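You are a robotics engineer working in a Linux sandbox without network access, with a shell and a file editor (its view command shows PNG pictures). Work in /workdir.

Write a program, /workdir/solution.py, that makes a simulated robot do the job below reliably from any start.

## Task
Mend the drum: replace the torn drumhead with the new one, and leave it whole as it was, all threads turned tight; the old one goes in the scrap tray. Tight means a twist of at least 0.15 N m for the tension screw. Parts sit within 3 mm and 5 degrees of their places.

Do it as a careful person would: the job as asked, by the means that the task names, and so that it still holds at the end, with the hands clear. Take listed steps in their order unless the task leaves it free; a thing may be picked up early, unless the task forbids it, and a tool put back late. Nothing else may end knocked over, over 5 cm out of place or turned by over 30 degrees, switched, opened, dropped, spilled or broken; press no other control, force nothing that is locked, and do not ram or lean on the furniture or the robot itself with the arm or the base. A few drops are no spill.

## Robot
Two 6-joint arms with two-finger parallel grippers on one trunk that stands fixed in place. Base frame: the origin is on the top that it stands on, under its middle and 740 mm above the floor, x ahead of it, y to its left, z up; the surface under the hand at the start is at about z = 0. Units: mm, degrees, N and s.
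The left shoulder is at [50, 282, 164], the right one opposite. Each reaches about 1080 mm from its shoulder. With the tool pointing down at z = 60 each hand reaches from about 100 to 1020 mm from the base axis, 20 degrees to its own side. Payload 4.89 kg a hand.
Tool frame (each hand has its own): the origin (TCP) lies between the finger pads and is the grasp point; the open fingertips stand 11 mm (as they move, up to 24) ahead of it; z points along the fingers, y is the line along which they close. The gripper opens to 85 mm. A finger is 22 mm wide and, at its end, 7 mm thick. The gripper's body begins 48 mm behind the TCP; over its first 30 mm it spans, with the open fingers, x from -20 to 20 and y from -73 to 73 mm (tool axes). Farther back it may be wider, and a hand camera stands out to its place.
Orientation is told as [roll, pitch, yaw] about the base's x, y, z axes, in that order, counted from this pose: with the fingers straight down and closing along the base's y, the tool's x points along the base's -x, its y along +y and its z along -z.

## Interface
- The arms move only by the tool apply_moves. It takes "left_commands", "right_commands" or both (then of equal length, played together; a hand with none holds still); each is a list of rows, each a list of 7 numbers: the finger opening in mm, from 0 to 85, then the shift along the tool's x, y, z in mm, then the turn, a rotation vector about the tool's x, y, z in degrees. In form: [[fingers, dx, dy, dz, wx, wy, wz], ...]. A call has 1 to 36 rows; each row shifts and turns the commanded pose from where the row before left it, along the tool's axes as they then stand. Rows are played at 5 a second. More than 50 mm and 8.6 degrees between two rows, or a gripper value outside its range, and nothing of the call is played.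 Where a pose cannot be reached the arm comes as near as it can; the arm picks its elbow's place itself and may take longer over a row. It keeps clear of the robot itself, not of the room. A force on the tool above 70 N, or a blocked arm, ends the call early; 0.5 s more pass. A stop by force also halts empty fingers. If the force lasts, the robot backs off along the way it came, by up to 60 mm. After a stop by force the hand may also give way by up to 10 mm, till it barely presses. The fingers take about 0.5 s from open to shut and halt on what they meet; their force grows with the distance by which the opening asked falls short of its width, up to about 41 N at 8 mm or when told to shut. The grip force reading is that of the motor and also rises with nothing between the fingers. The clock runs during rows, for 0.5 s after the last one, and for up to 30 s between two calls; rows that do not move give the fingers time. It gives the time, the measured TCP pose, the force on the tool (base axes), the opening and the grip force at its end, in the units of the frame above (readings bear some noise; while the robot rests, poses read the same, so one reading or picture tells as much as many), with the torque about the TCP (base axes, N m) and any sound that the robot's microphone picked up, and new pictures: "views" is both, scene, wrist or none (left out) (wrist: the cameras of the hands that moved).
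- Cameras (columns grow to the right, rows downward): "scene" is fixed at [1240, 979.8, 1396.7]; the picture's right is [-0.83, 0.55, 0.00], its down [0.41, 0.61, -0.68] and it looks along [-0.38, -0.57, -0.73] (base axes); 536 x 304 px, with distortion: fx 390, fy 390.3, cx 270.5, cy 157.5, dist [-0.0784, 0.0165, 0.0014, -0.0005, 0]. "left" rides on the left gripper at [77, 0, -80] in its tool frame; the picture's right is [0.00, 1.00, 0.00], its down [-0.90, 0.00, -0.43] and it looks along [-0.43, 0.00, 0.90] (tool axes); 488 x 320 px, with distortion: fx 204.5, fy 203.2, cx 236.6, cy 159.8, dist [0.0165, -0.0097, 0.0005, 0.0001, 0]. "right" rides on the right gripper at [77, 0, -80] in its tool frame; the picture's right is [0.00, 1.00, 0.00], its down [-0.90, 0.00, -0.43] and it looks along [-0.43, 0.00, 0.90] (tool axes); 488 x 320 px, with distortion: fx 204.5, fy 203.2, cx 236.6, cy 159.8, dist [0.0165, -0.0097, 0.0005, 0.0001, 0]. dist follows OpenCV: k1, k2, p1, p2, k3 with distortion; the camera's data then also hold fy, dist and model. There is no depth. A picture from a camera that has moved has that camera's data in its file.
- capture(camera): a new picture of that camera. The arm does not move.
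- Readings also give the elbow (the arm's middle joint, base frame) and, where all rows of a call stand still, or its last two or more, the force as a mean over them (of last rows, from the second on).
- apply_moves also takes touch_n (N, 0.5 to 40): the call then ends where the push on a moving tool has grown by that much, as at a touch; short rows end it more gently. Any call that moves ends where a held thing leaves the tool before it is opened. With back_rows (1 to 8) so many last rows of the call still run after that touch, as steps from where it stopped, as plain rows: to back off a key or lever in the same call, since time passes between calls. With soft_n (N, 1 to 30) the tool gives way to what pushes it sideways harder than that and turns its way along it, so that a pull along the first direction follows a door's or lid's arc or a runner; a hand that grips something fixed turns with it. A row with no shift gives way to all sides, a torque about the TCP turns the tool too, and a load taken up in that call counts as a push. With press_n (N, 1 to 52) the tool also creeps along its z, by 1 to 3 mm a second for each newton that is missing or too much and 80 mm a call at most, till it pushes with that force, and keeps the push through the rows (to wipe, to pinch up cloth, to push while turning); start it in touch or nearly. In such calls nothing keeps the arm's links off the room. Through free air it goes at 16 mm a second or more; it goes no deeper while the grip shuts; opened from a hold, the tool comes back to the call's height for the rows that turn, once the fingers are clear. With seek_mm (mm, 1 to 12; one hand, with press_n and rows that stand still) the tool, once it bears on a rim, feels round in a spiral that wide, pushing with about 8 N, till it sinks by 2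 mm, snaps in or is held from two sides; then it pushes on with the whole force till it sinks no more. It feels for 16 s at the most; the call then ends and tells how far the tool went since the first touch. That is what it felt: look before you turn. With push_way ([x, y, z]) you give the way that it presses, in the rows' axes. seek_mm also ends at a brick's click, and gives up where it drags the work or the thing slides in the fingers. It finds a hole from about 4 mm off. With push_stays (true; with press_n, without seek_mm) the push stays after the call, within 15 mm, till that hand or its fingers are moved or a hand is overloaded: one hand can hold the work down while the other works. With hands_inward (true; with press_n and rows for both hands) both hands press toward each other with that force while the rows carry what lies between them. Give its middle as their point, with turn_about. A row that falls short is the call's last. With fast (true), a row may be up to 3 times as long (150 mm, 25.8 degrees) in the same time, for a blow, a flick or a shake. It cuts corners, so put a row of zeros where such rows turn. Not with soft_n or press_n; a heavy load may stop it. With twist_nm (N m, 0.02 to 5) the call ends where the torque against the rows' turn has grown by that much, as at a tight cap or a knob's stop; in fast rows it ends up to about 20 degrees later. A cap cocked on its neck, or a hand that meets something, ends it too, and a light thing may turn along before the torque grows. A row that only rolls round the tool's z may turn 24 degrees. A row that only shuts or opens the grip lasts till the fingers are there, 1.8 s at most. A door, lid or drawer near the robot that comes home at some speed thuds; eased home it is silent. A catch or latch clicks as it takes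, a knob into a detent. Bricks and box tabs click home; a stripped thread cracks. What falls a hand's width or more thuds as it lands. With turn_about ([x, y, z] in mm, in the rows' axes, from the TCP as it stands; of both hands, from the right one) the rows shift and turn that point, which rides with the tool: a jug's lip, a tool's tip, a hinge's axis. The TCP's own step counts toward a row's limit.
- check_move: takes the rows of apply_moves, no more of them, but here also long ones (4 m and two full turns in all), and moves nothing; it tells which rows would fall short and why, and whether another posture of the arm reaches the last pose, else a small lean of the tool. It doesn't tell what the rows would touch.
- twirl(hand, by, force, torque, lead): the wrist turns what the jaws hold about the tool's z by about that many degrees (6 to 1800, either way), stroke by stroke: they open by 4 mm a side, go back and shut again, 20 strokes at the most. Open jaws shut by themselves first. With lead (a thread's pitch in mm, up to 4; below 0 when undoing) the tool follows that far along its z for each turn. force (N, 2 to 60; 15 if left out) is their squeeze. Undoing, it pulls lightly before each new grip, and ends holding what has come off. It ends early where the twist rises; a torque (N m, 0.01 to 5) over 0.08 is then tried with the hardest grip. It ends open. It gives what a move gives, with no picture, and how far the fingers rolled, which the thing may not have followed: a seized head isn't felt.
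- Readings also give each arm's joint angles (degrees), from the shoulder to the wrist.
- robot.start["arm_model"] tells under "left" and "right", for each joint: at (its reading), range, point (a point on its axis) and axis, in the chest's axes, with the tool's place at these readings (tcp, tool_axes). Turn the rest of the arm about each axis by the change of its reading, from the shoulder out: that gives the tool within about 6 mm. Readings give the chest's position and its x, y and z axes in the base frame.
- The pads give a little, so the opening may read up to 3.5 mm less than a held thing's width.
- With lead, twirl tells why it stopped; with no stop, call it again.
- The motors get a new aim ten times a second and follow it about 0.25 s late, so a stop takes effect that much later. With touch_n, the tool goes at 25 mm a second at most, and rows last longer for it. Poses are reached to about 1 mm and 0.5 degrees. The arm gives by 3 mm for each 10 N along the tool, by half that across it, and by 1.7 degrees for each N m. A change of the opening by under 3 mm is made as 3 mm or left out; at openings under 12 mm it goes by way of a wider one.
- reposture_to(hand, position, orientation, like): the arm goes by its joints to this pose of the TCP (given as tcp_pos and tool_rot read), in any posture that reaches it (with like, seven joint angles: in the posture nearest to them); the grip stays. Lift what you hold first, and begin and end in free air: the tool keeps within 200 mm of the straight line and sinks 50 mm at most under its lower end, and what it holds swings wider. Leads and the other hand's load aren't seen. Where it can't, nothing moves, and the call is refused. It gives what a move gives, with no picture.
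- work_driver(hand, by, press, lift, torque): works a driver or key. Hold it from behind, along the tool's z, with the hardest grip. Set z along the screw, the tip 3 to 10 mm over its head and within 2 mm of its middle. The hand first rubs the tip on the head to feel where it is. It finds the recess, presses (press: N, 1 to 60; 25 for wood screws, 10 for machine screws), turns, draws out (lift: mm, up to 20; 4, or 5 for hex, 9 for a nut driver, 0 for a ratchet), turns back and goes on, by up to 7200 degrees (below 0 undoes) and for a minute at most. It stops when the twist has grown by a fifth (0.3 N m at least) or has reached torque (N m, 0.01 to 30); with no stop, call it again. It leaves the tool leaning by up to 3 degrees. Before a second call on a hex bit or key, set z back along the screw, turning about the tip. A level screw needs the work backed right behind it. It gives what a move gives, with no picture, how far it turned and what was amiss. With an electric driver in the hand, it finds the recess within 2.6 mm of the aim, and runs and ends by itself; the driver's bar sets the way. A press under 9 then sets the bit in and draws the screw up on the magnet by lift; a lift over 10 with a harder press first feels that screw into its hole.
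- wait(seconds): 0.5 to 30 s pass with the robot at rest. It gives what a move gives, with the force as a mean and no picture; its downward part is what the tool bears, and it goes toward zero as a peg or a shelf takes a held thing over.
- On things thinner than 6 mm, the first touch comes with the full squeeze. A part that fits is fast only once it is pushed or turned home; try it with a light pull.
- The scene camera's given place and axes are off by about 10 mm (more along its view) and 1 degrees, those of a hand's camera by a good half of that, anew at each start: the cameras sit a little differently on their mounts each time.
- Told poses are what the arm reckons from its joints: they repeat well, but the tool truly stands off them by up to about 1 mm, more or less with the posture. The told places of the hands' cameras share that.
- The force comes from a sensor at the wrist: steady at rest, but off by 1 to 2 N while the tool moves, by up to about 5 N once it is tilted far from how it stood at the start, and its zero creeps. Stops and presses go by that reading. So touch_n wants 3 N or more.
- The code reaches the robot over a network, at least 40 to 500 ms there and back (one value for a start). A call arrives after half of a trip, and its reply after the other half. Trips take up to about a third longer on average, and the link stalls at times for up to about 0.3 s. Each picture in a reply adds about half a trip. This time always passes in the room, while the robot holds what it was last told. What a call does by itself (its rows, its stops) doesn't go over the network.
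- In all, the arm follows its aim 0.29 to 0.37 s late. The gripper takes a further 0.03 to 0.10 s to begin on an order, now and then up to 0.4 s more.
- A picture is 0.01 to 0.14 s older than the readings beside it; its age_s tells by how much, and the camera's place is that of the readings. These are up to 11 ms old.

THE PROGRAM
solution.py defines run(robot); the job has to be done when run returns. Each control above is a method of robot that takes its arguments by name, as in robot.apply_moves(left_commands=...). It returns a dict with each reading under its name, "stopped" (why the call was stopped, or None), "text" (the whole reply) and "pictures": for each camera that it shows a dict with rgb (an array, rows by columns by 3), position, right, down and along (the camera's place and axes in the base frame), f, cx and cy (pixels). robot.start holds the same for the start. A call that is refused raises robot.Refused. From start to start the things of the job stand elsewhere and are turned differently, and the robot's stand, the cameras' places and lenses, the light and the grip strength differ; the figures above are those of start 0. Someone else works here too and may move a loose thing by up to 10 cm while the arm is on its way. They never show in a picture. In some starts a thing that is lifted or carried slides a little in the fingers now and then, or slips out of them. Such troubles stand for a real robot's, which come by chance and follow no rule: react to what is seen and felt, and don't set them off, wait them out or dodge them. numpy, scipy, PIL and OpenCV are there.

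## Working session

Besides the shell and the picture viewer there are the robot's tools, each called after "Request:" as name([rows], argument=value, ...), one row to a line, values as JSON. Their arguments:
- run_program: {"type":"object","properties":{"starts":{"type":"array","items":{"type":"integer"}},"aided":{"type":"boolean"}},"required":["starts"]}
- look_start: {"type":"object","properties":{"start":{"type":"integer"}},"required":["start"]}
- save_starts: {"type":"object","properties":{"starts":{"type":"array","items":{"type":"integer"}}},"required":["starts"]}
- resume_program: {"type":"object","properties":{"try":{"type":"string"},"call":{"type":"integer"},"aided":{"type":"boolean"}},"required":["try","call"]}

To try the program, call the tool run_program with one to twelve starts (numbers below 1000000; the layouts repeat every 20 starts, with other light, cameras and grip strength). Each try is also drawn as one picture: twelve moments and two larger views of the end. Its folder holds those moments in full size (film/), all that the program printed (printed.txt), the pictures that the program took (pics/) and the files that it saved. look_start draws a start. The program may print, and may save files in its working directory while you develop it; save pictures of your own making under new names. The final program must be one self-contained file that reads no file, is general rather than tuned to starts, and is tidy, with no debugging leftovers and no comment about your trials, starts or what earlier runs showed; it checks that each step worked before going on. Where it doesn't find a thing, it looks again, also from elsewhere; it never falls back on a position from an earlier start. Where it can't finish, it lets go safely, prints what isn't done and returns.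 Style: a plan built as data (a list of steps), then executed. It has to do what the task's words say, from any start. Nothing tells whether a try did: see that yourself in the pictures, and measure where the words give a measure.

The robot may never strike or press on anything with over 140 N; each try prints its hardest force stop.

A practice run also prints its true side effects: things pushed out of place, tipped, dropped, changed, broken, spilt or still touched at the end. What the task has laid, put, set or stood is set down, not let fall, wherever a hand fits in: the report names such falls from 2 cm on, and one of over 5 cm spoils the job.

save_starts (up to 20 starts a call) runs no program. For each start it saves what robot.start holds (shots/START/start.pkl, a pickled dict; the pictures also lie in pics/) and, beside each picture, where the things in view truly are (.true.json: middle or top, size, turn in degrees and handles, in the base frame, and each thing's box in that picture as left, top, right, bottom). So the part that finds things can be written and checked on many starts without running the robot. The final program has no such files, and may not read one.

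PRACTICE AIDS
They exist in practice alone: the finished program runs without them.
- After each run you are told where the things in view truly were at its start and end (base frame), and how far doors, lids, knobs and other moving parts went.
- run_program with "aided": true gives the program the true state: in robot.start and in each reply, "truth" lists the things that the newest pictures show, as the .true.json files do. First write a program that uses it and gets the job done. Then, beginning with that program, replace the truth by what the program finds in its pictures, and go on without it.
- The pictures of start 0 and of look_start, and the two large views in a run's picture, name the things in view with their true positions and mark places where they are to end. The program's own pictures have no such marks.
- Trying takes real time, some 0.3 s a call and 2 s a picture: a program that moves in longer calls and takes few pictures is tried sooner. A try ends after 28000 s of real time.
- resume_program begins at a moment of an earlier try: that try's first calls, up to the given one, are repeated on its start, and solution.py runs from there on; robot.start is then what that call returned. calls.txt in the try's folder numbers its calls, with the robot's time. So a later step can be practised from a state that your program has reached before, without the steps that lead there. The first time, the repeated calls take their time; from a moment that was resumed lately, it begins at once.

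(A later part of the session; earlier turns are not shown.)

```bash
cd /workdir; cat src/d_shapes.py src/e_bench.py
```

```text
# ---------------------------------------------------------------- what the things look like

LUGS = 96.0 * heading(90.0 * np.arange(4))
HOLES = np.array([[x, 0.0, 0.0] for x in (-70.0, -23.3, 23.3, 70.0)])
HOOP_WALL = 82.0
SCREW_LENGTH = 67.0
SCREW_TOP, LOOSE_TOP, PARKED_TOP = 127.0, 133.5, 75.0
TUBE_TOP, LUG_TOP, EAR_TOP, TRAY_TOP = 45.0, 72.0, 97.0, 27.0
RIM_ON_DRUM, RIM_ON_STAND, RIM_IN_TRAY, HOOP_ON_DRUM, SKIN = 83.0, 31.0, 5.0, 92.0, 19.0


def several(shape, spots, lift=0.0):
    return sum((shape.put(at(point, 0), lift) for point in spots), Shape())


SCREW = ring(12, 0, count=24) + wall(12, -14, 0)
ROUND_SCREW = ring(15, 1) + ring(15, -15) + ring(9, -32)
ROUND_TUBE = ring(12, TUBE_TOP) + ring(12, 3)
TUBE = ring(3.9, 0, count=12) + ring(10.25, 0, count=20)
EAR = ring(8.7, 5, count=20) + ring(4.6, 5, count=12)
LUG = ring(4.7, 0, count=16) + ring(7.6, 0, count=20)
LUG_TOPS = several(LUG, LUGS, LUG_TOP)
TIP_END = np.linspace(110, 250, 9)
TIP = (Shape(2.4 * heading(TIP_END) + 2 * UP, heading(TIP_END + 90))
       + line((0, 2.4, 0), (0, 2.4, 20), 3) + line((0, -2.4, 0), (0, -2.4, 20), 3))
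SCREW_OUTLINE = (((-7, 4, 0), (-7, 14, 0)), ((-8, 12.2, 0), (8, 12.2, 0)), ((7, 5, 0), (7, 14, 0)),
                 ((6, 5.5, -3), (24, 5.5, -3)), ((22, 2.4, -6), (43, 2.4, -6)), ((40, 2.4, -10), (60, 2.4, -10)))
LYING_SCREW = sum((line(*np.multiply(ends, [1, side, 1]), 3) for ends in SCREW_OUTLINE for side in (1, -1)),
                  Shape(period=360))
UPENDED_SCREW = ring(12.2, 7, count=24) + ring(12.2, -7, count=24) + ring(5.5, 23, count=12) + wall(12, -7, 7)
DOT = ring(20.5, SKIN, count=48)
HEAD = ring(78.5, SKIN - 1) + ring(85, 6) + wall(78, 0, SKIN - 1) + wall(84.5, 0, 6)
SHELL = ring(76, 100) + ring(70, 100) + wall(75, 0, 100)
HOOP_RINGS = ring(84.3, 21) + ring(80, 21) + wall(84, 0, 21)
HOOP = (HOOP_RINGS + several(EAR, LUGS)).repeating(90)
PLATE = oblong(95.3, 25.3, 3).repeating(180)
POST = ring(44, RIM_ON_STAND + SKIN)
TRAY = oblong(102.3, 102.3, TRAY_TOP).repeating(90)
LEAFLET_FOOT = line((96, -210, 2), (96, 210, 2))
LEAFLET = LEAFLET_FOOT + line((97, 210, 2), (1, 210, 170), 4) + line((97, -210, 2), (1, -210, 170), 4)
ROUND_LEAFLET = sum((oblong(96 - 11 * n, 214, 33 * n).put([-7 * n, 0, 0]) for n in range(9)), Shape())
MARKS = {
    "drum": [(SCREW, SCREW_TOP, lug) for lug in LUGS],
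    "stand": [(TUBE, TUBE_TOP, hole) for hole in HOLES],
    "new head": [(DOT.put([0, 0, 0], -SKIN), RIM_ON_STAND + SKIN, np.zeros(3))],
}


def find_leaflet(views):
    """The place of the leaflet that stands between the arms: first lines that may be its foot, then its sides."""
    def agreement(place, shape=LEAFLET):
        return np.prod(match(views, shape, place))

    y = np.mean([view.picture["position"][1] for view in views]) / 2
    grid = np.array([[(x, y, yaw) for x in np.arange(130.0, 280.0, 2)] for yaw in np.arange(-8.0, 8.1)])
    scores = np.array([[agreement(place, LEAFLET_FOOT) for place in row] for row in grid])
    peaks = scores == ndimage.maximum_filter(scores, 3)
    places = []
    for foot in grid[peaks][np.argsort(-scores[peaks])[:5]]:
        place = max((foot + shift * heading(foot[2] + 90) for shift in np.arange(-400, 400, 2)), key=agreement)
        places.append(refine(views, LEAFLET.repeating(360), place)[0])
    return max(places, key=agreement)


def screw_head(view, near, top, within):
    """The middle of an upright screw's head close to a point, or None if the picture shows none."""
    agreement, place = pinpoint(view, SCREW, near, top)
    return place if agreement > 0.6 and apart(place, near) < within else None


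def screw_in_hole(view, hole, top, bare, lift):
    """Whether a picture shows a screw's head over a hole rather than the bare hole."""
    return pinpoint(view, SCREW, hole, top)[0] > max(0.55, pinpoint(view, bare, hole, lift)[0])


def brass_in(view, known):
    """Which pixels of a picture show brass, leaving out those round things given as clouds of points."""
    rgb = view.rgb[:FINGER_ROW] + 3
    coolness = rgb[..., 2] / rgb[..., 0]
    on_table = (coolness > np.percentile(coolness, 60)) & (coolness < np.percentile(coolness, 90))
    grey = np.median((rgb / rgb[..., 1:2])[on_table], axis=0)
    hue, saturation, value = np.moveaxis(cv2.cvtColor(rgb / grey, cv2.COLOR_RGB2HSV), -1, 0)
    gleam = (hue > 52) & (hue < 110) & (saturation > 0.15) & (value > 200)
    brass = gleam | (hue > 30) & (hue < 70) & (saturation > 0.5)
    return (brass & (view.outline(known)[:FINGER_ROW] == 0)).astype(np.float32)


def brass_spots(views, floors, known):
    """Where two pictures or more show brass on the table or on a round floor (place, radius, height), best first."""
    grid = np.stack(np.meshgrid(np.arange(150.0, 740.0, 3), np.arange(-620.0, 620.0, 3), 10.0), axis=-1)[:, :, 0]
    for place, radius, height in floors:
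        grid[np.linalg.norm(grid[..., :2] - place[:2], axis=-1) < radius, 2] += height
    shares = [cv2.remap(brass_in(view, known), view.project(grid).astype(np.float32), None, cv2.INTER_LINEAR)
              for view in views]
    second, best = np.sort(ndimage.gaussian_filter(shares, (0, 2.5, 2.5)), axis=0)[-2:]
    score = second * (1 + best)
    peaks = (score == ndimage.maximum_filter(score, 15)) & (second > 0.08)
    return grid[peaks][np.argsort(-score[peaks])]


def gaps_on_table(point, places):
    """How far a point of the table is from each thing's footprint, the arms' feet and the table's edges."""
    def box(place, half_x, half_y):
        local = np.abs(turned([0, 0, -place[2]]) @ at(point[:2] - place[:2], 0))[:2] - [half_x, half_y]
        return np.linalg.norm(np.maximum(local, 0)) + min(local.max(), 0)

    return {
        "drum": apart(point, places["drum"]) - 104,
        "new head": apart(point, places["new head"]) - 127,
        "stand": box(places["stand"], 95, 25),
        "tray": box(places["tray"], 103, 103),
        "leaflet": box(places["leaflet"], 96, 210),
        "arms": apart([point[0], abs(point[1])], [60, 420]) - 100,
        "edges": min(720 - point[0], 590 - abs(point[1] - places["leaflet"][1])),
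    }


# ---------------------------------------------------------------- getting about and looking

TRAVEL_HEIGHT = 230.0
CAMERA_OUT, CAMERA_UP = 77.0, 80.0
GUARD = 5.0
LOAD_MARGIN = 35.0
AGREES = {"drum": 0.48, "new head": 0.65, "stand": 0.5, "tray": 0.62, "hoop": 0.48, "old head": 0.5,
          "loose head": 0.55, "fallen screw": 0.4}


class Bench(Rig):
    """The robot together with what it has seen of the table."""

    def __init__(self, robot):
        super().__init__(robot)
        self.places = {}
        self.mounts = {arm: np.zeros(6) for arm in self.arms}

    def room(self, arm, p, load=None, other_at=None):
        """The least gap that an arm at a pose and its load (points in the tool's axes) leave to anything."""
        other = self.other(arm)
        body, beside = limbs(arm, p), limbs(other, other.home if other_at is None else other_at)
        gaps = [room_around(body, self.places), room_between(body, beside)]
        if load is not None and body is not None:
            carried = np.c_[p[:3] + load @ axes(p).T, np.full(len(load), LOAD_MARGIN)]
            gaps += [off_leaflet(carried[:, :3], self.places["leaflet"]).min() - 15,
                     room_between(carried, beside), room_between(carried, body[UPPER_ARM])]
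        return min(gaps)

    def aloft(self, arm, p):
        """The pose at travelling height over a pose, or a little lower where the arm has more room there."""
        choices = [raised(p, max(p[2], TRAVEL_HEIGHT - less)) for less in (0, 15, 30)]
        return max(choices, key=lambda choice: min(self.room(arm, choice), 12.0))

    def upright_room(self, arm, point, z):
        p = pose(at(point, z), arm.mid_yaw(point))
        return min(self.room(arm, p), self.room(arm, self.aloft(arm, p)))

    def nearest_hand(self, point):
        def ease(arm):
            return min(self.upright_room(arm, point, TRAVEL_HEIGHT), 20.0) - 0.01 * apart(point, arm.base)

        return max(self.arms, key=ease)

    def way(self, arm, start, end, load=None, other_at=None):
        """The corners of a clear way from above one pose to above another, or None."""
        def room(*corners):
            poses = [p for a, b in zip(corners, corners[1:]) for p in between(a, b, 45.0, 20.0)]
            return min(self.room(arm, p, load, other_at) for p in poses)

        start, end = self.aloft(arm, start), self.aloft(arm, end)
        enough = min(15.0, room(start, start), room(end, end)) - 2
        middle = (start + end) / 2
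        back = np.r_[heading(bearing(arm.base - middle[:3])), 0, 0, 0]
        detours = ((80, 0), (0, -80), (60, 80), (80, -80), (150, 80), (150, 180))
        ways = [[start, end]] + [[start, raised(middle + pull * back, middle[2] + rise), end] for rise, pull in detours]
        rooms = []
        for corners in ways:
            rooms.append(room(*corners))
            if rooms[-1] >= enough:
                break
        return ways[np.argmax(rooms)] if max(rooms) >= 0 else None

    def travel(self, arm, target, grip=None):
        """Take a hand up and across until it stands over a target, clear of all that is on the table."""
        way = self.way(arm, arm.aim, target, arm.load, self.other(arm).aim)
        if way is None:
            raise Trouble(f"the {arm.name} arm has no clear way")
        if grip is not None and arm.aim[2] < way[0][2] - 1:
            arm.go(way[0])
        if not arm.go(*way, grip=grip):
            raise Trouble(f"the {arm.name} arm was stopped on its way")
        arm.trust_readings()

    def stow(self, arm):
        if np.abs(arm.aim - arm.home).max() > 20:
            self.travel(arm, arm.home)

    def approach(self, arm, target, grip=None):
        """Travel to a target and come down to it, stopping at any touch."""
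        self.travel(arm, target, grip)
        if not arm.go(target, touch_n=GUARD):
            raise Trouble(f"the {arm.name} hand met something on its way down")
        arm.settle(target)

    def view(self, arm):
        return View(self.robot.capture(camera=arm.name)["pictures"][arm.name], self.mounts[arm])

    def look(self, arm, point, height, yaw=None):
        """A picture from about that height with a point in the middle of what the fingers leave free."""
        self.stow(self.other(arm))
        yaw = arm.aim[5] if yaw is None else yaw
        ahead = CAMERA_OUT - (height + CAMERA_UP - point[2]) * np.tan(np.radians(10))
        back = bearing(arm.base - point)
        shifts = [np.zeros(3)] + [far * heading(back + angle) for far in (30, 70, 130) for angle in (0, 180, 90, -90)]
        for shift, turn in itertools.product(shifts, (0, 45, -45, 90, -90, 135, -135, 180)):
            viewpoint = arm.fit(pose(at(point, height) + ahead * heading(yaw + turn) + shift, yaw + turn))
            if self.room(arm, viewpoint, arm.load) > 12 and self.way(arm, arm.aim, viewpoint, arm.load):
                self.travel(arm, viewpoint)
                return self.view(arm)
        raise Trouble(f"the {arm.name} hand cannot get a view")

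    def find(self, arm, name, shape, yaw=None):
        """Measure where a thing is, looking from higher up and from other sides if need be. Gives the picture."""
        top = shape.points[:, 2].max()
        span = np.linalg.norm(shape.points[:, :2], axis=1).max()
        yaw = arm.aim[5] if yaw is None else yaw
        misses = 0
        for _ in range(7):
            known = self.places[name]
            height = max(TRAVEL_HEIGHT, top + 2.4 * span - CAMERA_UP) + 120 * (misses % 2)
            view = self.look(arm, at(known, top), height, yaw + 70 * (misses // 2))
            fit = search(view, shape, known, 150)
            if merit(fit) < AGREES[name]:
                misses += 1
                continue
            self.places[name], misses = fit[2], 0
            if apart(fit[2], known) < 20 and view.picture["position"][2] < height + CAMERA_UP + 20:
                return view
        raise Trouble(f"the {name} was not found")

    def locate(self, name, shape, lookalike):
        """Find a thing that may lie at any height and askew, though not at the point of something that looks like it.

        Gives its place, lift and tilt.
        """
        def other_thing(place, lift):
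            return apart(place, lookalike) < 15 and abs(lift - lookalike[2]) < 16

        arm = self.nearest_hand(self.places[name])
        for height, turn in ((340, 0), (440, 90), (440, 180)):
            view = self.look(arm, at(self.places[name], 50), height, arm.aim[5] + turn)
            fits = [(*search(view, shape, self.places[name], 0.7 * height, lift), lift) for lift in range(0, 111, 10)]
            place, lift = max(fits, key=lambda fit: merit(fit) * (not other_thing(*fit[2:])))[2:]
            close = [self.look(arm, at(place, lift), lift + 210, arm.mid_yaw(place) + side) for side in (-120, 0, 120)]
            tilts = [(0, 0), *(12 * heading(np.arange(0, 360, 60))[:, :2])]
            lies = [refine(close, shape, place, lift, tilt, True, True) for tilt in tilts]
            lie = max(lies, key=lambda lie: match(close, shape, *lie)[0])
            if match(close, shape, *lie)[0] > AGREES[name] and not other_thing(*lie[:2]):
                self.places[name] = lie[0]
                return lie
        raise Trouble(f"the {name} was not found")
```

```bash
cd /workdir; sed -n 1,430p src/f_job.py
```

```text
# ---------------------------------------------------------------- the job

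SCREW_GRIP, SCREW_OPENING, SCREW_HANG = 141.5, 38.0, 9.0
HOOP_GRIP, HOOP_OPENING = 35.5, 25.0
STROKE, PITCH = 320.0, 1.0
TIGHT = 0.27
GENTLY = 1.5
HEAD_IN_HAND = np.array([0.0, 0.0, SCREW_HANG + 7])
LYING_SLOPE, STOOD_UP_LEAN = 11.0, 36.0

# A way to take a lying screw: how far from the middle of its head, how far short of its axis, and how wide it
# is there; the hand's yaw from the screw's direction, its roll about the screw, and its slant.
Pick = collections.namedtuple("Pick", "along short width turn roll slant")
STANDING_UP, PLAIN_PICK, TOPPLING = (Pick(0, 0, 25, 180, 0, slant) for slant in (45, 0, -25))
UPENDED_PICKS = [Pick(0, 0, 25, turn, 0, slant) for slant in (45, 0) for turn in range(0, 360, 30)]
PICK_KINDS = (
    ((0, 0, 25), (0,), (0, 20, -20)), ((0, 0, 28), (25, -25), (0,)),
    ((0, 10, 17), (90,), (0,)), ((0, 10, 25), (60, 120), (0,)),
    ((20, 0, 11), (0,), (0, 18, -18)), ((37, 0, 5), (0,), (0, 10, -10)), ((50, 0, 5), (0,), (0,)),
)
PICKS = [Pick(*where, turn + flip, roll, slant) for where, turns, rolls in PICK_KINDS
         for turn, flip, roll, slant in itertools.product(turns, (180, 0), rolls, (0, 20, 40, -20))]


def hanging_tip(lean):
    """Where the tip of a screw is, in the tool's axes, that hangs in the fingers at an angle."""
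    return HEAD_IN_HAND + turned([0, lean, 0]) @ [0, 0, SCREW_LENGTH - 7]


def lean_of(tip):
    lean = np.degrees(np.arctan2(tip[0], tip[2] - HEAD_IN_HAND[2]))
    return lean if abs(lean) > 4 else 0.0


def tip_pose(tip, point, yaw):
    """The pose in which the held screw stands upright with its tip at a point."""
    return holding_pose(tip, point, yaw, -lean_of(tip))


def picking_pose(arm, head, way, pick):
    """The pose in which a hand takes a screw that lies with its head at a point and its tip in a direction."""
    point, yaw = head + pick.along * (heading(way) - np.tan(np.radians(LYING_SLOPE)) * UP), way + pick.turn
    rot = turned(pick.roll * heading(way)) @ axes(pose(point, yaw)) @ turned([0, pick.slant, 0])
    return arm.fit(pose_from(point - rot @ (HEAD_IN_HAND + pick.short * UP), rot, yaw))


class Job(Bench):
    """The steps of the job and how far it has come.

    Each part is at a named place, in a "hand", or "astray": out of the hand and not yet seen again.
    """

    def __init__(self, robot):
        super().__init__(robot)
        self.screws = dict.fromkeys(range(4), "drum")
        self.tops = dict.fromkeys(range(4), SCREW_TOP)
        self.hole_of = {}
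        self.hoop, self.old_head, self.new_head = "drum", "drum", "stand"
        self.holder, self.hold, self.tip, self.patch = None, None, None, None
        self.drum_stood, self.hoop_offset = None, np.zeros(3)
        self.failed_picks = []

    # ------------------------------------------------------------ seeing the things as they are now

    def shape(self, name):
        if name == "drum":
            if self.hoop == "drum":
                shape = HOOP_RINGS.put([0, 0, 0], HOOP_ON_DRUM)
                for k, lug in enumerate(LUGS):
                    shape += SCREW.put(lug, self.tops[k]) if self.screws[k] == "drum" else EAR.put(lug, HOOP_ON_DRUM)
            elif "drum" in (self.old_head, self.new_head):
                shape = HEAD.put([0, 0, 0], RIM_ON_DRUM) + LUG_TOPS
            else:
                shape = SHELL + LUG_TOPS
            return (shape + DOT.put([0, 0, 0], RIM_ON_DRUM) if self.new_head == "drum" else shape).repeating(90)
        if name == "stand":
            free = self.free_holes()
            return PLATE + several(TUBE, HOLES[free], TUBE_TOP) + several(SCREW, np.delete(HOLES, free, 0), PARKED_TOP)
        return {"new head": (HEAD + DOT).put([0, 0, 0], RIM_ON_STAND), "tray": TRAY, "hoop": HOOP}[name]

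    def scene(self):
        """The edges of all that is known to stand on the table."""
        shapes = [self.shape(name).put(self.places[name]) for name in ("drum", "stand", "tray")]
        shapes.append((self.shape("new head") if self.new_head == "stand" else POST).put(self.places["new head"]))
        if self.old_head == "tray":
            shapes.append(HEAD.put(self.places["old head"], RIM_IN_TRAY))
        if self.hoop == "table":
            shapes.append(HOOP.put(self.places["hoop"]))
        return sum(shapes, Shape())

    def measure(self, arm, name, yaw=None):
        return self.find(arm, name, self.shape(name), yaw)

    def survey(self):
        """Find everything from above, and learn how the hands' cameras sit on their mounts."""
        names = ("drum", "new head", "stand", "tray")
        views = {arm: [] for arm in self.arms}
        fits = {name: (0.0, 0.0, None) for name in names}
        for count, (x, y) in enumerate(((370, 240), (540, 220), (480, 340), (640, 160))):
            self.together({arm: pose([x, -arm.side * y, 420], 0) for arm in self.arms}, grips=dict.fromkeys(self.arms, 85))
            for arm in self.arms:
                view = self.view(arm)
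                views[arm].append(view)
                for name in names:
                    fit = search(view, self.shape(name), np.array([x, -arm.side * y, 0.0]), 260)
                    fits[name] = max(fits[name], fit, key=merit)
            if count and all(merit(fits[name]) > AGREES[name] for name in names):
                break
        else:
            raise Trouble("not found: " + ", ".join(name for name in names if merit(fits[name]) <= AGREES[name]))
        self.places.update({name: fit[2] for name, fit in fits.items()})
        self.places["leaflet"] = np.mean([find_leaflet(views[arm][:1]) for arm in self.arms], axis=0)
        for arm in (self.right, self.left):
            self.tune_camera(arm, views[arm])
        self.places["leaflet"] = find_leaflet([views[arm][0] for arm in self.arms])
        for name in names:
            fit = max((search(view, self.shape(name), self.places[name], 60) for arm in self.arms for view in views[arm]), key=merit)
            self.places[name] = fit[2]

    def tune_camera(self, arm, views):
        top = at(self.places["drum"], SCREW_TOP)
        for turn, height in ((-135, 290), (-45, 230), (45, 290), (135, 230)):
            views.append(self.look(arm, top, height, arm.mid_yaw(top) + turn))
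        marks, starts = [], {}
        for name, parts in MARKS.items():
            for v, view in enumerate(views):
                fit = search(view, self.shape(name), self.places[name], 25)
                if merit(fit) > AGREES[name] - 0.1:
                    starts.update({(v, len(marks) + m): spot(fit[2], part[2]) for m, part in enumerate(parts)})
            marks += [part[:2] for part in parts]
        mount = self.mounts[arm]
        if calibrate(views, marks, starts) > 0.3 or np.abs(mount / [30, 30, 30, 3, 3, 3]).max() > 1:
            mount[:] = 0
            raise Trouble(f"the pictures of the {arm.name} camera do not agree")

    # ------------------------------------------------------------ moving the drum

    def room_at_screws(self, drum):
        return min(max(self.upright_room(arm, spot(drum, lug), SCREW_GRIP) for arm in self.arms) for lug in LUGS)

    def draw_drum_near(self):
        """Where a screw is out of easy reach, slide the drum to the nearest free place from which it is not."""
        drum = self.places["drum"]
        if self.room_at_screws(drum) > 12:
            return
        needed = {name: min(gap - 1, 135) for name, gap in gaps_on_table(drum, self.places).items() if name != "drum"}
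        for distance, angle in itertools.product(np.arange(20, 200, 10), np.arange(0, 360, 15)):
            goal = drum + distance * heading(angle)
            gaps = gaps_on_table(goal, self.places)
            if all(gaps[name] > gap for name, gap in needed.items()) and self.room_at_screws(goal) > 22:
                self.drum_stood = drum if self.drum_stood is None else self.drum_stood
                return self.slide_drum(goal)
        raise Trouble("there is no place from which all screws can be reached")

    def slide_drum_back(self):
        if self.drum_stood is not None:
            self.slide_drum(self.drum_stood)

    def slide_drum(self, goal):
        arm, hold, _ = self.choose_hoop_hold((self.places["drum"], HOOP_ON_DRUM), (goal, HOOP_ON_DRUM))
        self.measure(arm, "drum")
        self.grip_hoop(arm, hold, self.places["drum"], HOOP_ON_DRUM)
        end = self.hoop_pose(arm, hold, goal, HOOP_ON_DRUM)
        arm.go(np.r_[end[:5], arm.aim[5] + wrap(end[5] - arm.aim[5])], step=8)
        arm.fingers(HOOP_OPENING)
        self.places["drum"] = goal
        self.measure(arm, "drum")
        if apart(self.places["drum"], goal) > 8:
            raise Trouble("the drum did not follow the hand")

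    # ------------------------------------------------------------ handling a screw

    def lug(self, k):
        return spot(self.places["drum"], LUGS[k])

    def hole(self, j):
        return spot(self.places["stand"], HOLES[j])

    def free_holes(self):
        taken = [self.hole_of[k] for k, where in self.screws.items() if where == "stand"]
        return [j for j in range(4) if j not in taken]

    def choose_hand_and_hole(self, k):
        """The hand and the stand's hole for a screw, such that the screws still in the drum are served too."""
        waiting = [k] + [n for n, where in self.screws.items() if where == "drum" and n != k]
        at_lug = {(arm, n): self.upright_room(arm, self.lug(n), SCREW_GRIP) for arm in self.arms for n in range(4)}
        at_hole = {(arm, j): self.upright_room(arm, self.hole(j), PARKED_TOP) for arm in self.arms for j in range(4)}

        def room(arm, n, j):
            return min(at_lug[arm, n], at_hole[arm, j], 30.0 if arm is self.left else 29.0)

        def rooms(holes):
            return sorted(max(room(arm, n, j) for arm in self.arms) for n, j in zip(waiting, holes))

        hole = max(itertools.permutations(self.free_holes(), len(waiting)), key=rooms)[0]
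        return max(self.arms, key=lambda arm: room(arm, k, hole)), hole

    def hole_pose(self, arm, j, z, tip):
        """A screw's tip at a height over a hole: fingers closing along the row, the camera away from the drum."""
        towards_drum = bearing(self.places["drum"] - self.places["stand"])
        yaw = towards_drum + wrap(self.places["stand"][2] + 90 - towards_drum, 180)
        choices = [arm.fit(tip_pose(tip, at(self.hole(j), z), yaw + turn)) for turn in (0, 180)]
        return max(choices, key=lambda p: min(self.room(arm, p), 5.0))

    def measure_stand(self, arm, j):
        return self.measure(arm, "stand", self.hole_pose(arm, j, TUBE_TOP, hanging_tip(0))[5])

    def grip_screw(self, arm):
        arm.grasp("screw", 21.5, 27.0)

    def over_screw(self, arm, k, way):
        """Bring the open fingers round a screw on the drum, ready to undo it (way 1) or do it up (way -1)."""
        view = self.measure(arm, "drum")
        point = screw_head(view, self.lug(k), self.tops[k], 8 if self.tops[k] >= LOOSE_TOP else 3)
        point = self.lug(k) if point is None else point
        start = pose(at(point, SCREW_GRIP), arm.mid_yaw(point) - way * STROKE / 2)
        self.approach(arm, start, SCREW_OPENING)
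        return start

    def turn(self, arm, k, by, step=23.5, **options):
        """Turn a gripped screw, following its thread. False if it was stopped."""
        begin = arm.aim
        end = begin + [0, 0, by / 360 * PITCH, 0, 0, by]
        whole = self.play({arm: between(begin, end, 45.0, step)}, **options)
        self.tops[k] += (arm.aim[5] - begin[5]) / 360 * PITCH
        return whole

    def regrip(self, arm, start):
        """Let go of the screw and roll back for another stroke. Gives the force on the free hand."""
        arm.fingers(SCREW_OPENING)
        arm.go(np.r_[start[:5], arm.aim[5]])
        arm.roll(start[5])
        arm.settle(start, 1.2)
        unloaded = arm.force
        self.grip_screw(arm)
        return unloaded

    def holds_fast(self, arm, unloaded):
        """Pull at the gripped screw until it follows or resists. If the thread holds it, go back down."""
        aim, height = arm.aim, arm.pose[2]
        for pull in np.arange(3.0, 9.0, 1.2):
            self.play({arm: [raised(aim, aim[2] + pull)] * 4})
            if (unloaded - arm.force)[2] > 2.2:
                arm.go(aim)
                return True
            if arm.pose[2] > height + 2.5:
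                break
        return False

    def touch_down(self, arm, point, z):
        """Bring the held screw's tip over a point and lower it towards z. Gives how far short it stops."""
        above = tip_pose(self.tip, at(point, point_of(arm.aim, self.tip)[2]), arm.aim[5])
        arm.settle(above, 0.5)
        arm.go(tip_pose(self.tip, at(point, z - 3), above[5]), step=GENTLY, touch_n=3.5)
        return point_of(arm.pose, self.tip)[2] - z

    def feel_in(self, arm, hole, z, slack):
        """Lower the held screw through a hole until its tip is about at z. Gives how far off the hole was found."""
        for offset in ROUND_ABOUT:
            if self.touch_down(arm, hole + offset, z) < slack:
                return offset
            arm.shift([0, 0, 4])
        self.tip = None
        raise Trouble("the screw does not find its hole")

    def find_tip(self, arm, expected=0.0):
        """Where the held screw's tip is in the tool's axes, as seen against the drumhead; None if it is not seen."""
        def fit(lean):
            guess = point_of(now, hanging_tip(lean))
            agreement, seen = pinpoint(view, TIP.put([0, 0, now[5]], 0, lean * heading(now[5] + 90)[:2]), guess, guess[2])
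            return agreement - 0.006 * abs(lean - expected), (at(seen, guess[2]) - now[:3]) @ axes(now)

        self.stow(self.other(arm))
        for yaw in arm.aim[5] + np.array([0, 50]):
            aside = (20 + 1.2 * expected) * heading(yaw)
            self.travel(arm, arm.fit(pose(at(self.places["drum"], TRAVEL_HEIGHT) + aside, yaw)))
            view, now = self.view(arm), arm.pose
            tip = max((fit(expected + more) for more in (0, -8, 8, -16, 16)), key=lambda found: found[0])[1]
            agreement, tip = fit(lean_of(tip))
            if agreement > 0.5:
                return tip
        return None

    # ------------------------------------------------------------ taking screws out

    def take_out_screw(self, k):
        """Bring a screw to the stand from wherever it is."""
        moves = {"drum": self.unscrew, "hand": self.park_screw, "astray": self.look_for_screw}
        for _ in range(8):
            if self.screws[k] == "stand":
                return
            moves[self.screws[k]](k)
        raise Trouble("the screw does not stay in the stand")

    def unscrew(self, k):
        arm, self.hole_of[k] = self.choose_hand_and_hole(k)
        start = self.over_screw(arm, k, 1)
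        unloaded = arm.force
        self.grip_screw(arm)
        for stroke in range(16):
            if self.tops[k] > LOOSE_TOP - 0.5 and not self.holds_fast(arm, unloaded):
                break
            if stroke:
                unloaded = self.regrip(arm, start)
            self.turn(arm, k, STROKE)
        else:
            raise Trouble("the screw does not come out")
        self.holder, self.screws[k], self.tip = arm, "hand", hanging_tip(0)
        if not arm.shift([0, 0, 45], touch_n=GUARD):
            raise Trouble("the screw catches in the hoop")

    def park_screw(self, k):
        """Stand the held screw in its hole. One that hangs in an unknown way is laid down to be taken afresh."""
        arm, j = self.holder, self.hole_of[k]
        if self.tip is None:
            self.tip = self.find_tip(arm)
        if self.tip is None:
            return self.lay_screw_down(k, PLAIN_PICK)
        self.measure_stand(arm, j)
        self.approach(arm, self.hole_pose(arm, j, TUBE_TOP + 14, self.tip))
        self.feel_in(arm, self.hole(j), PARKED_TOP - SCREW_LENGTH, 26)
        arm.fingers(SCREW_OPENING)
        self.screws[k] = "astray"

    def look_for_screw(self, k):
        """See whether a screw stands in the stand or in the drum; else find where it lies and pick it up."""
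        arm, left_at = self.holder, at(self.holder.aim, 0)
        view = self.measure_stand(arm, self.hole_of[k])
        for j in self.free_holes():
            if screw_in_hole(view, self.hole(j), PARKED_TOP, TUBE, TUBE_TOP):
                self.screws[k], self.hole_of[k] = "stand", j
                return
        self.measure(arm, "drum")
        view = self.look(self.nearest_hand(self.lug(k)), at(self.lug(k), LOOSE_TOP), TRAVEL_HEIGHT)
        if screw_in_hole(view, self.lug(k), LOOSE_TOP, EAR, HOOP_ON_DRUM):
            self.screws[k], self.tops[k] = "drum", LOOSE_TOP
        else:
            self.pick_up_screw(k, *self.find_fallen_screw(left_at))

    # ------------------------------------------------------------ a screw that has fallen over

    def stray_brass(self, views):
        """The points at which pictures show brass that is neither an upright screw nor a drawing on the leaflet."""
        floors = [(self.places["drum"], 80, RIM_ON_DRUM + SKIN),
                  (self.places["new head"], 44 if self.new_head == "drum" else 80, RIM_ON_STAND + SKIN)]
        if self.old_head == "tray":
            floors.append((self.places["old head"], 80, RIM_IN_TRAY + SKIN))
        tops = [at(self.lug(k), self.tops[k]) for k, where in self.screws.items() if where == "drum"]
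        tops += [at(self.hole(j), PARKED_TOP) for j in range(4) if j not in self.free_holes()]
        known = [ROUND_SCREW.points + top for top in tops] + [ROUND_TUBE.points + self.hole(j) for j in range(4)]
        return brass_spots(views, floors, known + [ROUND_LEAFLET.put(self.places["leaflet"]).points])

    def find_fallen_screw(self, near):
        """The middle of a fallen screw's head, the direction of its tip, and whether it stands on its head."""
        middle = at(self.places["drum"] + self.places["stand"], 0) / 2
        around = [middle + [x, y, 0] for y in (0, 220, -220, 400, -400) for x in (-80, 90)]
        views, inspected, best = [], [], (0.0,)
        for count, point in enumerate([near, near, *around]):
            views.append(self.look(self.nearest_hand(point), point, 380, 180 * count + 90 * (count // 2)))
            spots = self.stray_brass(views)[:8] if count else []
            for brass in sorted(spots, key=lambda brass: apart(brass, self.places["tray"]) < 50):
                if all(apart(brass, other) > 20 for other in inspected):
                    inspected.append(brass)
                    best = max(best, self.inspect_screw(views, brass), key=lambda found: found[0])
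                    if best[0] > AGREES["fallen screw"] + 0.1:
                        return best[1:]
        if best[0] < AGREES["fallen screw"]:
            raise Trouble("the fallen screw was not found")
        return best[1:]

    def inspect_screw(self, views, brass):
        """Look from both sides at what may be a fallen screw. Gives the agreement, and how it lies."""
        def fit(shape, views):
            place = max((search(view, shape, at(brass, 0), 12, brass[2]) for view in views), key=merit)[2]
            place, z, _ = refine(views, shape, place, brass[2], free_lift=True)
            agreement = match(views, shape, place, z)[0] * (np.linalg.norm(at(place, z) - brass) < 20)
            return agreement, at(place, z), place[2], shape is UPENDED_SCREW

        arm, way = self.nearest_hand(brass), fit(LYING_SCREW, views)[2]
        close = [self.look(arm, brass, max(TRAVEL_HEIGHT, brass[2] + 150), way + turn) for turn in (90, -90)]
        if all(apart(point, brass) > 15 for point in self.stray_brass(close + views[-1:])):
            return (0.0,)
        return max(fit(LYING_SCREW, close), fit(UPENDED_SCREW, close), key=lambda found: found[0])

    def top_edges(self, above):
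        """Points along the edges of all that stands on the table and is higher than that."""
        points = self.scene().points
        return points[points[:, 2] > above]

    def picking_room(self, arm, head, way, pick, edges):
        p = picking_pose(arm, head, way, pick)
        body = limbs(arm, p, pick.width + 12)
        if body is None or self.room(arm, self.aloft(arm, p)) < 2 or room_by_leaflet(body, self.places) < 2:
            return -100.0
        return room_for_hand(p, pick.width + 12, edges[np.linalg.norm(edges - head, axis=1) < 220])

    def parkers(self, k):
        """The hands that can stand a screw in its hole after taking it lying."""
        tip = hanging_tip(STOOD_UP_LEAN)
        rooms = {arm: self.room(arm, self.hole_pose(arm, self.hole_of[k], TUBE_TOP, tip)) for arm in self.arms}
        return [arm for arm in self.arms if rooms[arm] >= min(5.0, max(rooms.values()))]

    def choose_pick(self, k, head, way, upended):
        """The hand and the pick for a fallen screw: one that can stand it up, or else the plainest that has room."""
        def worth(choice):
            arm, pick = choice
            effort = np.abs([pick.along, pick.short, wrap(pick.turn, 90), pick.roll, pick.slant]) @ [4, 10, 6, 10, 2]
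            effort = -4 * pick.slant if upended else effort
            failures = sum(apart(head, point) < 30 and pick[:3] == old[:3] for point, old in self.failed_picks)
            return min(self.picking_room(arm, head, way, pick, edges), 6.0) - effort / 100 - 3 * failures

        edges = self.top_edges(head[2] - 5)
        best = max(((arm, STANDING_UP) for arm in self.parkers(k)), key=worth)
        if upended or worth(best) < 1:
            best = max(itertools.product(self.arms, UPENDED_PICKS if upended else PICKS), key=worth)
        if worth(best) < -25:
            raise Trouble("no hand has room at the fallen screw")
        return best

    def pick_up_screw(self, k, head, way, upended):
        """Take a fallen screw. Unless the hand can then stand it up, it is laid down where there is more room."""
        if gaps_on_table(head, self.places)["tray"] < 80:
            self.measure(self.nearest_hand(head), "tray")
        arm, pick = self.choose_pick(k, head, way, upended)
        p = picking_pose(arm, head, way, pick)
        self.holder = arm
        self.failed_picks.append((head, pick))
        self.stow(self.other(arm))
```

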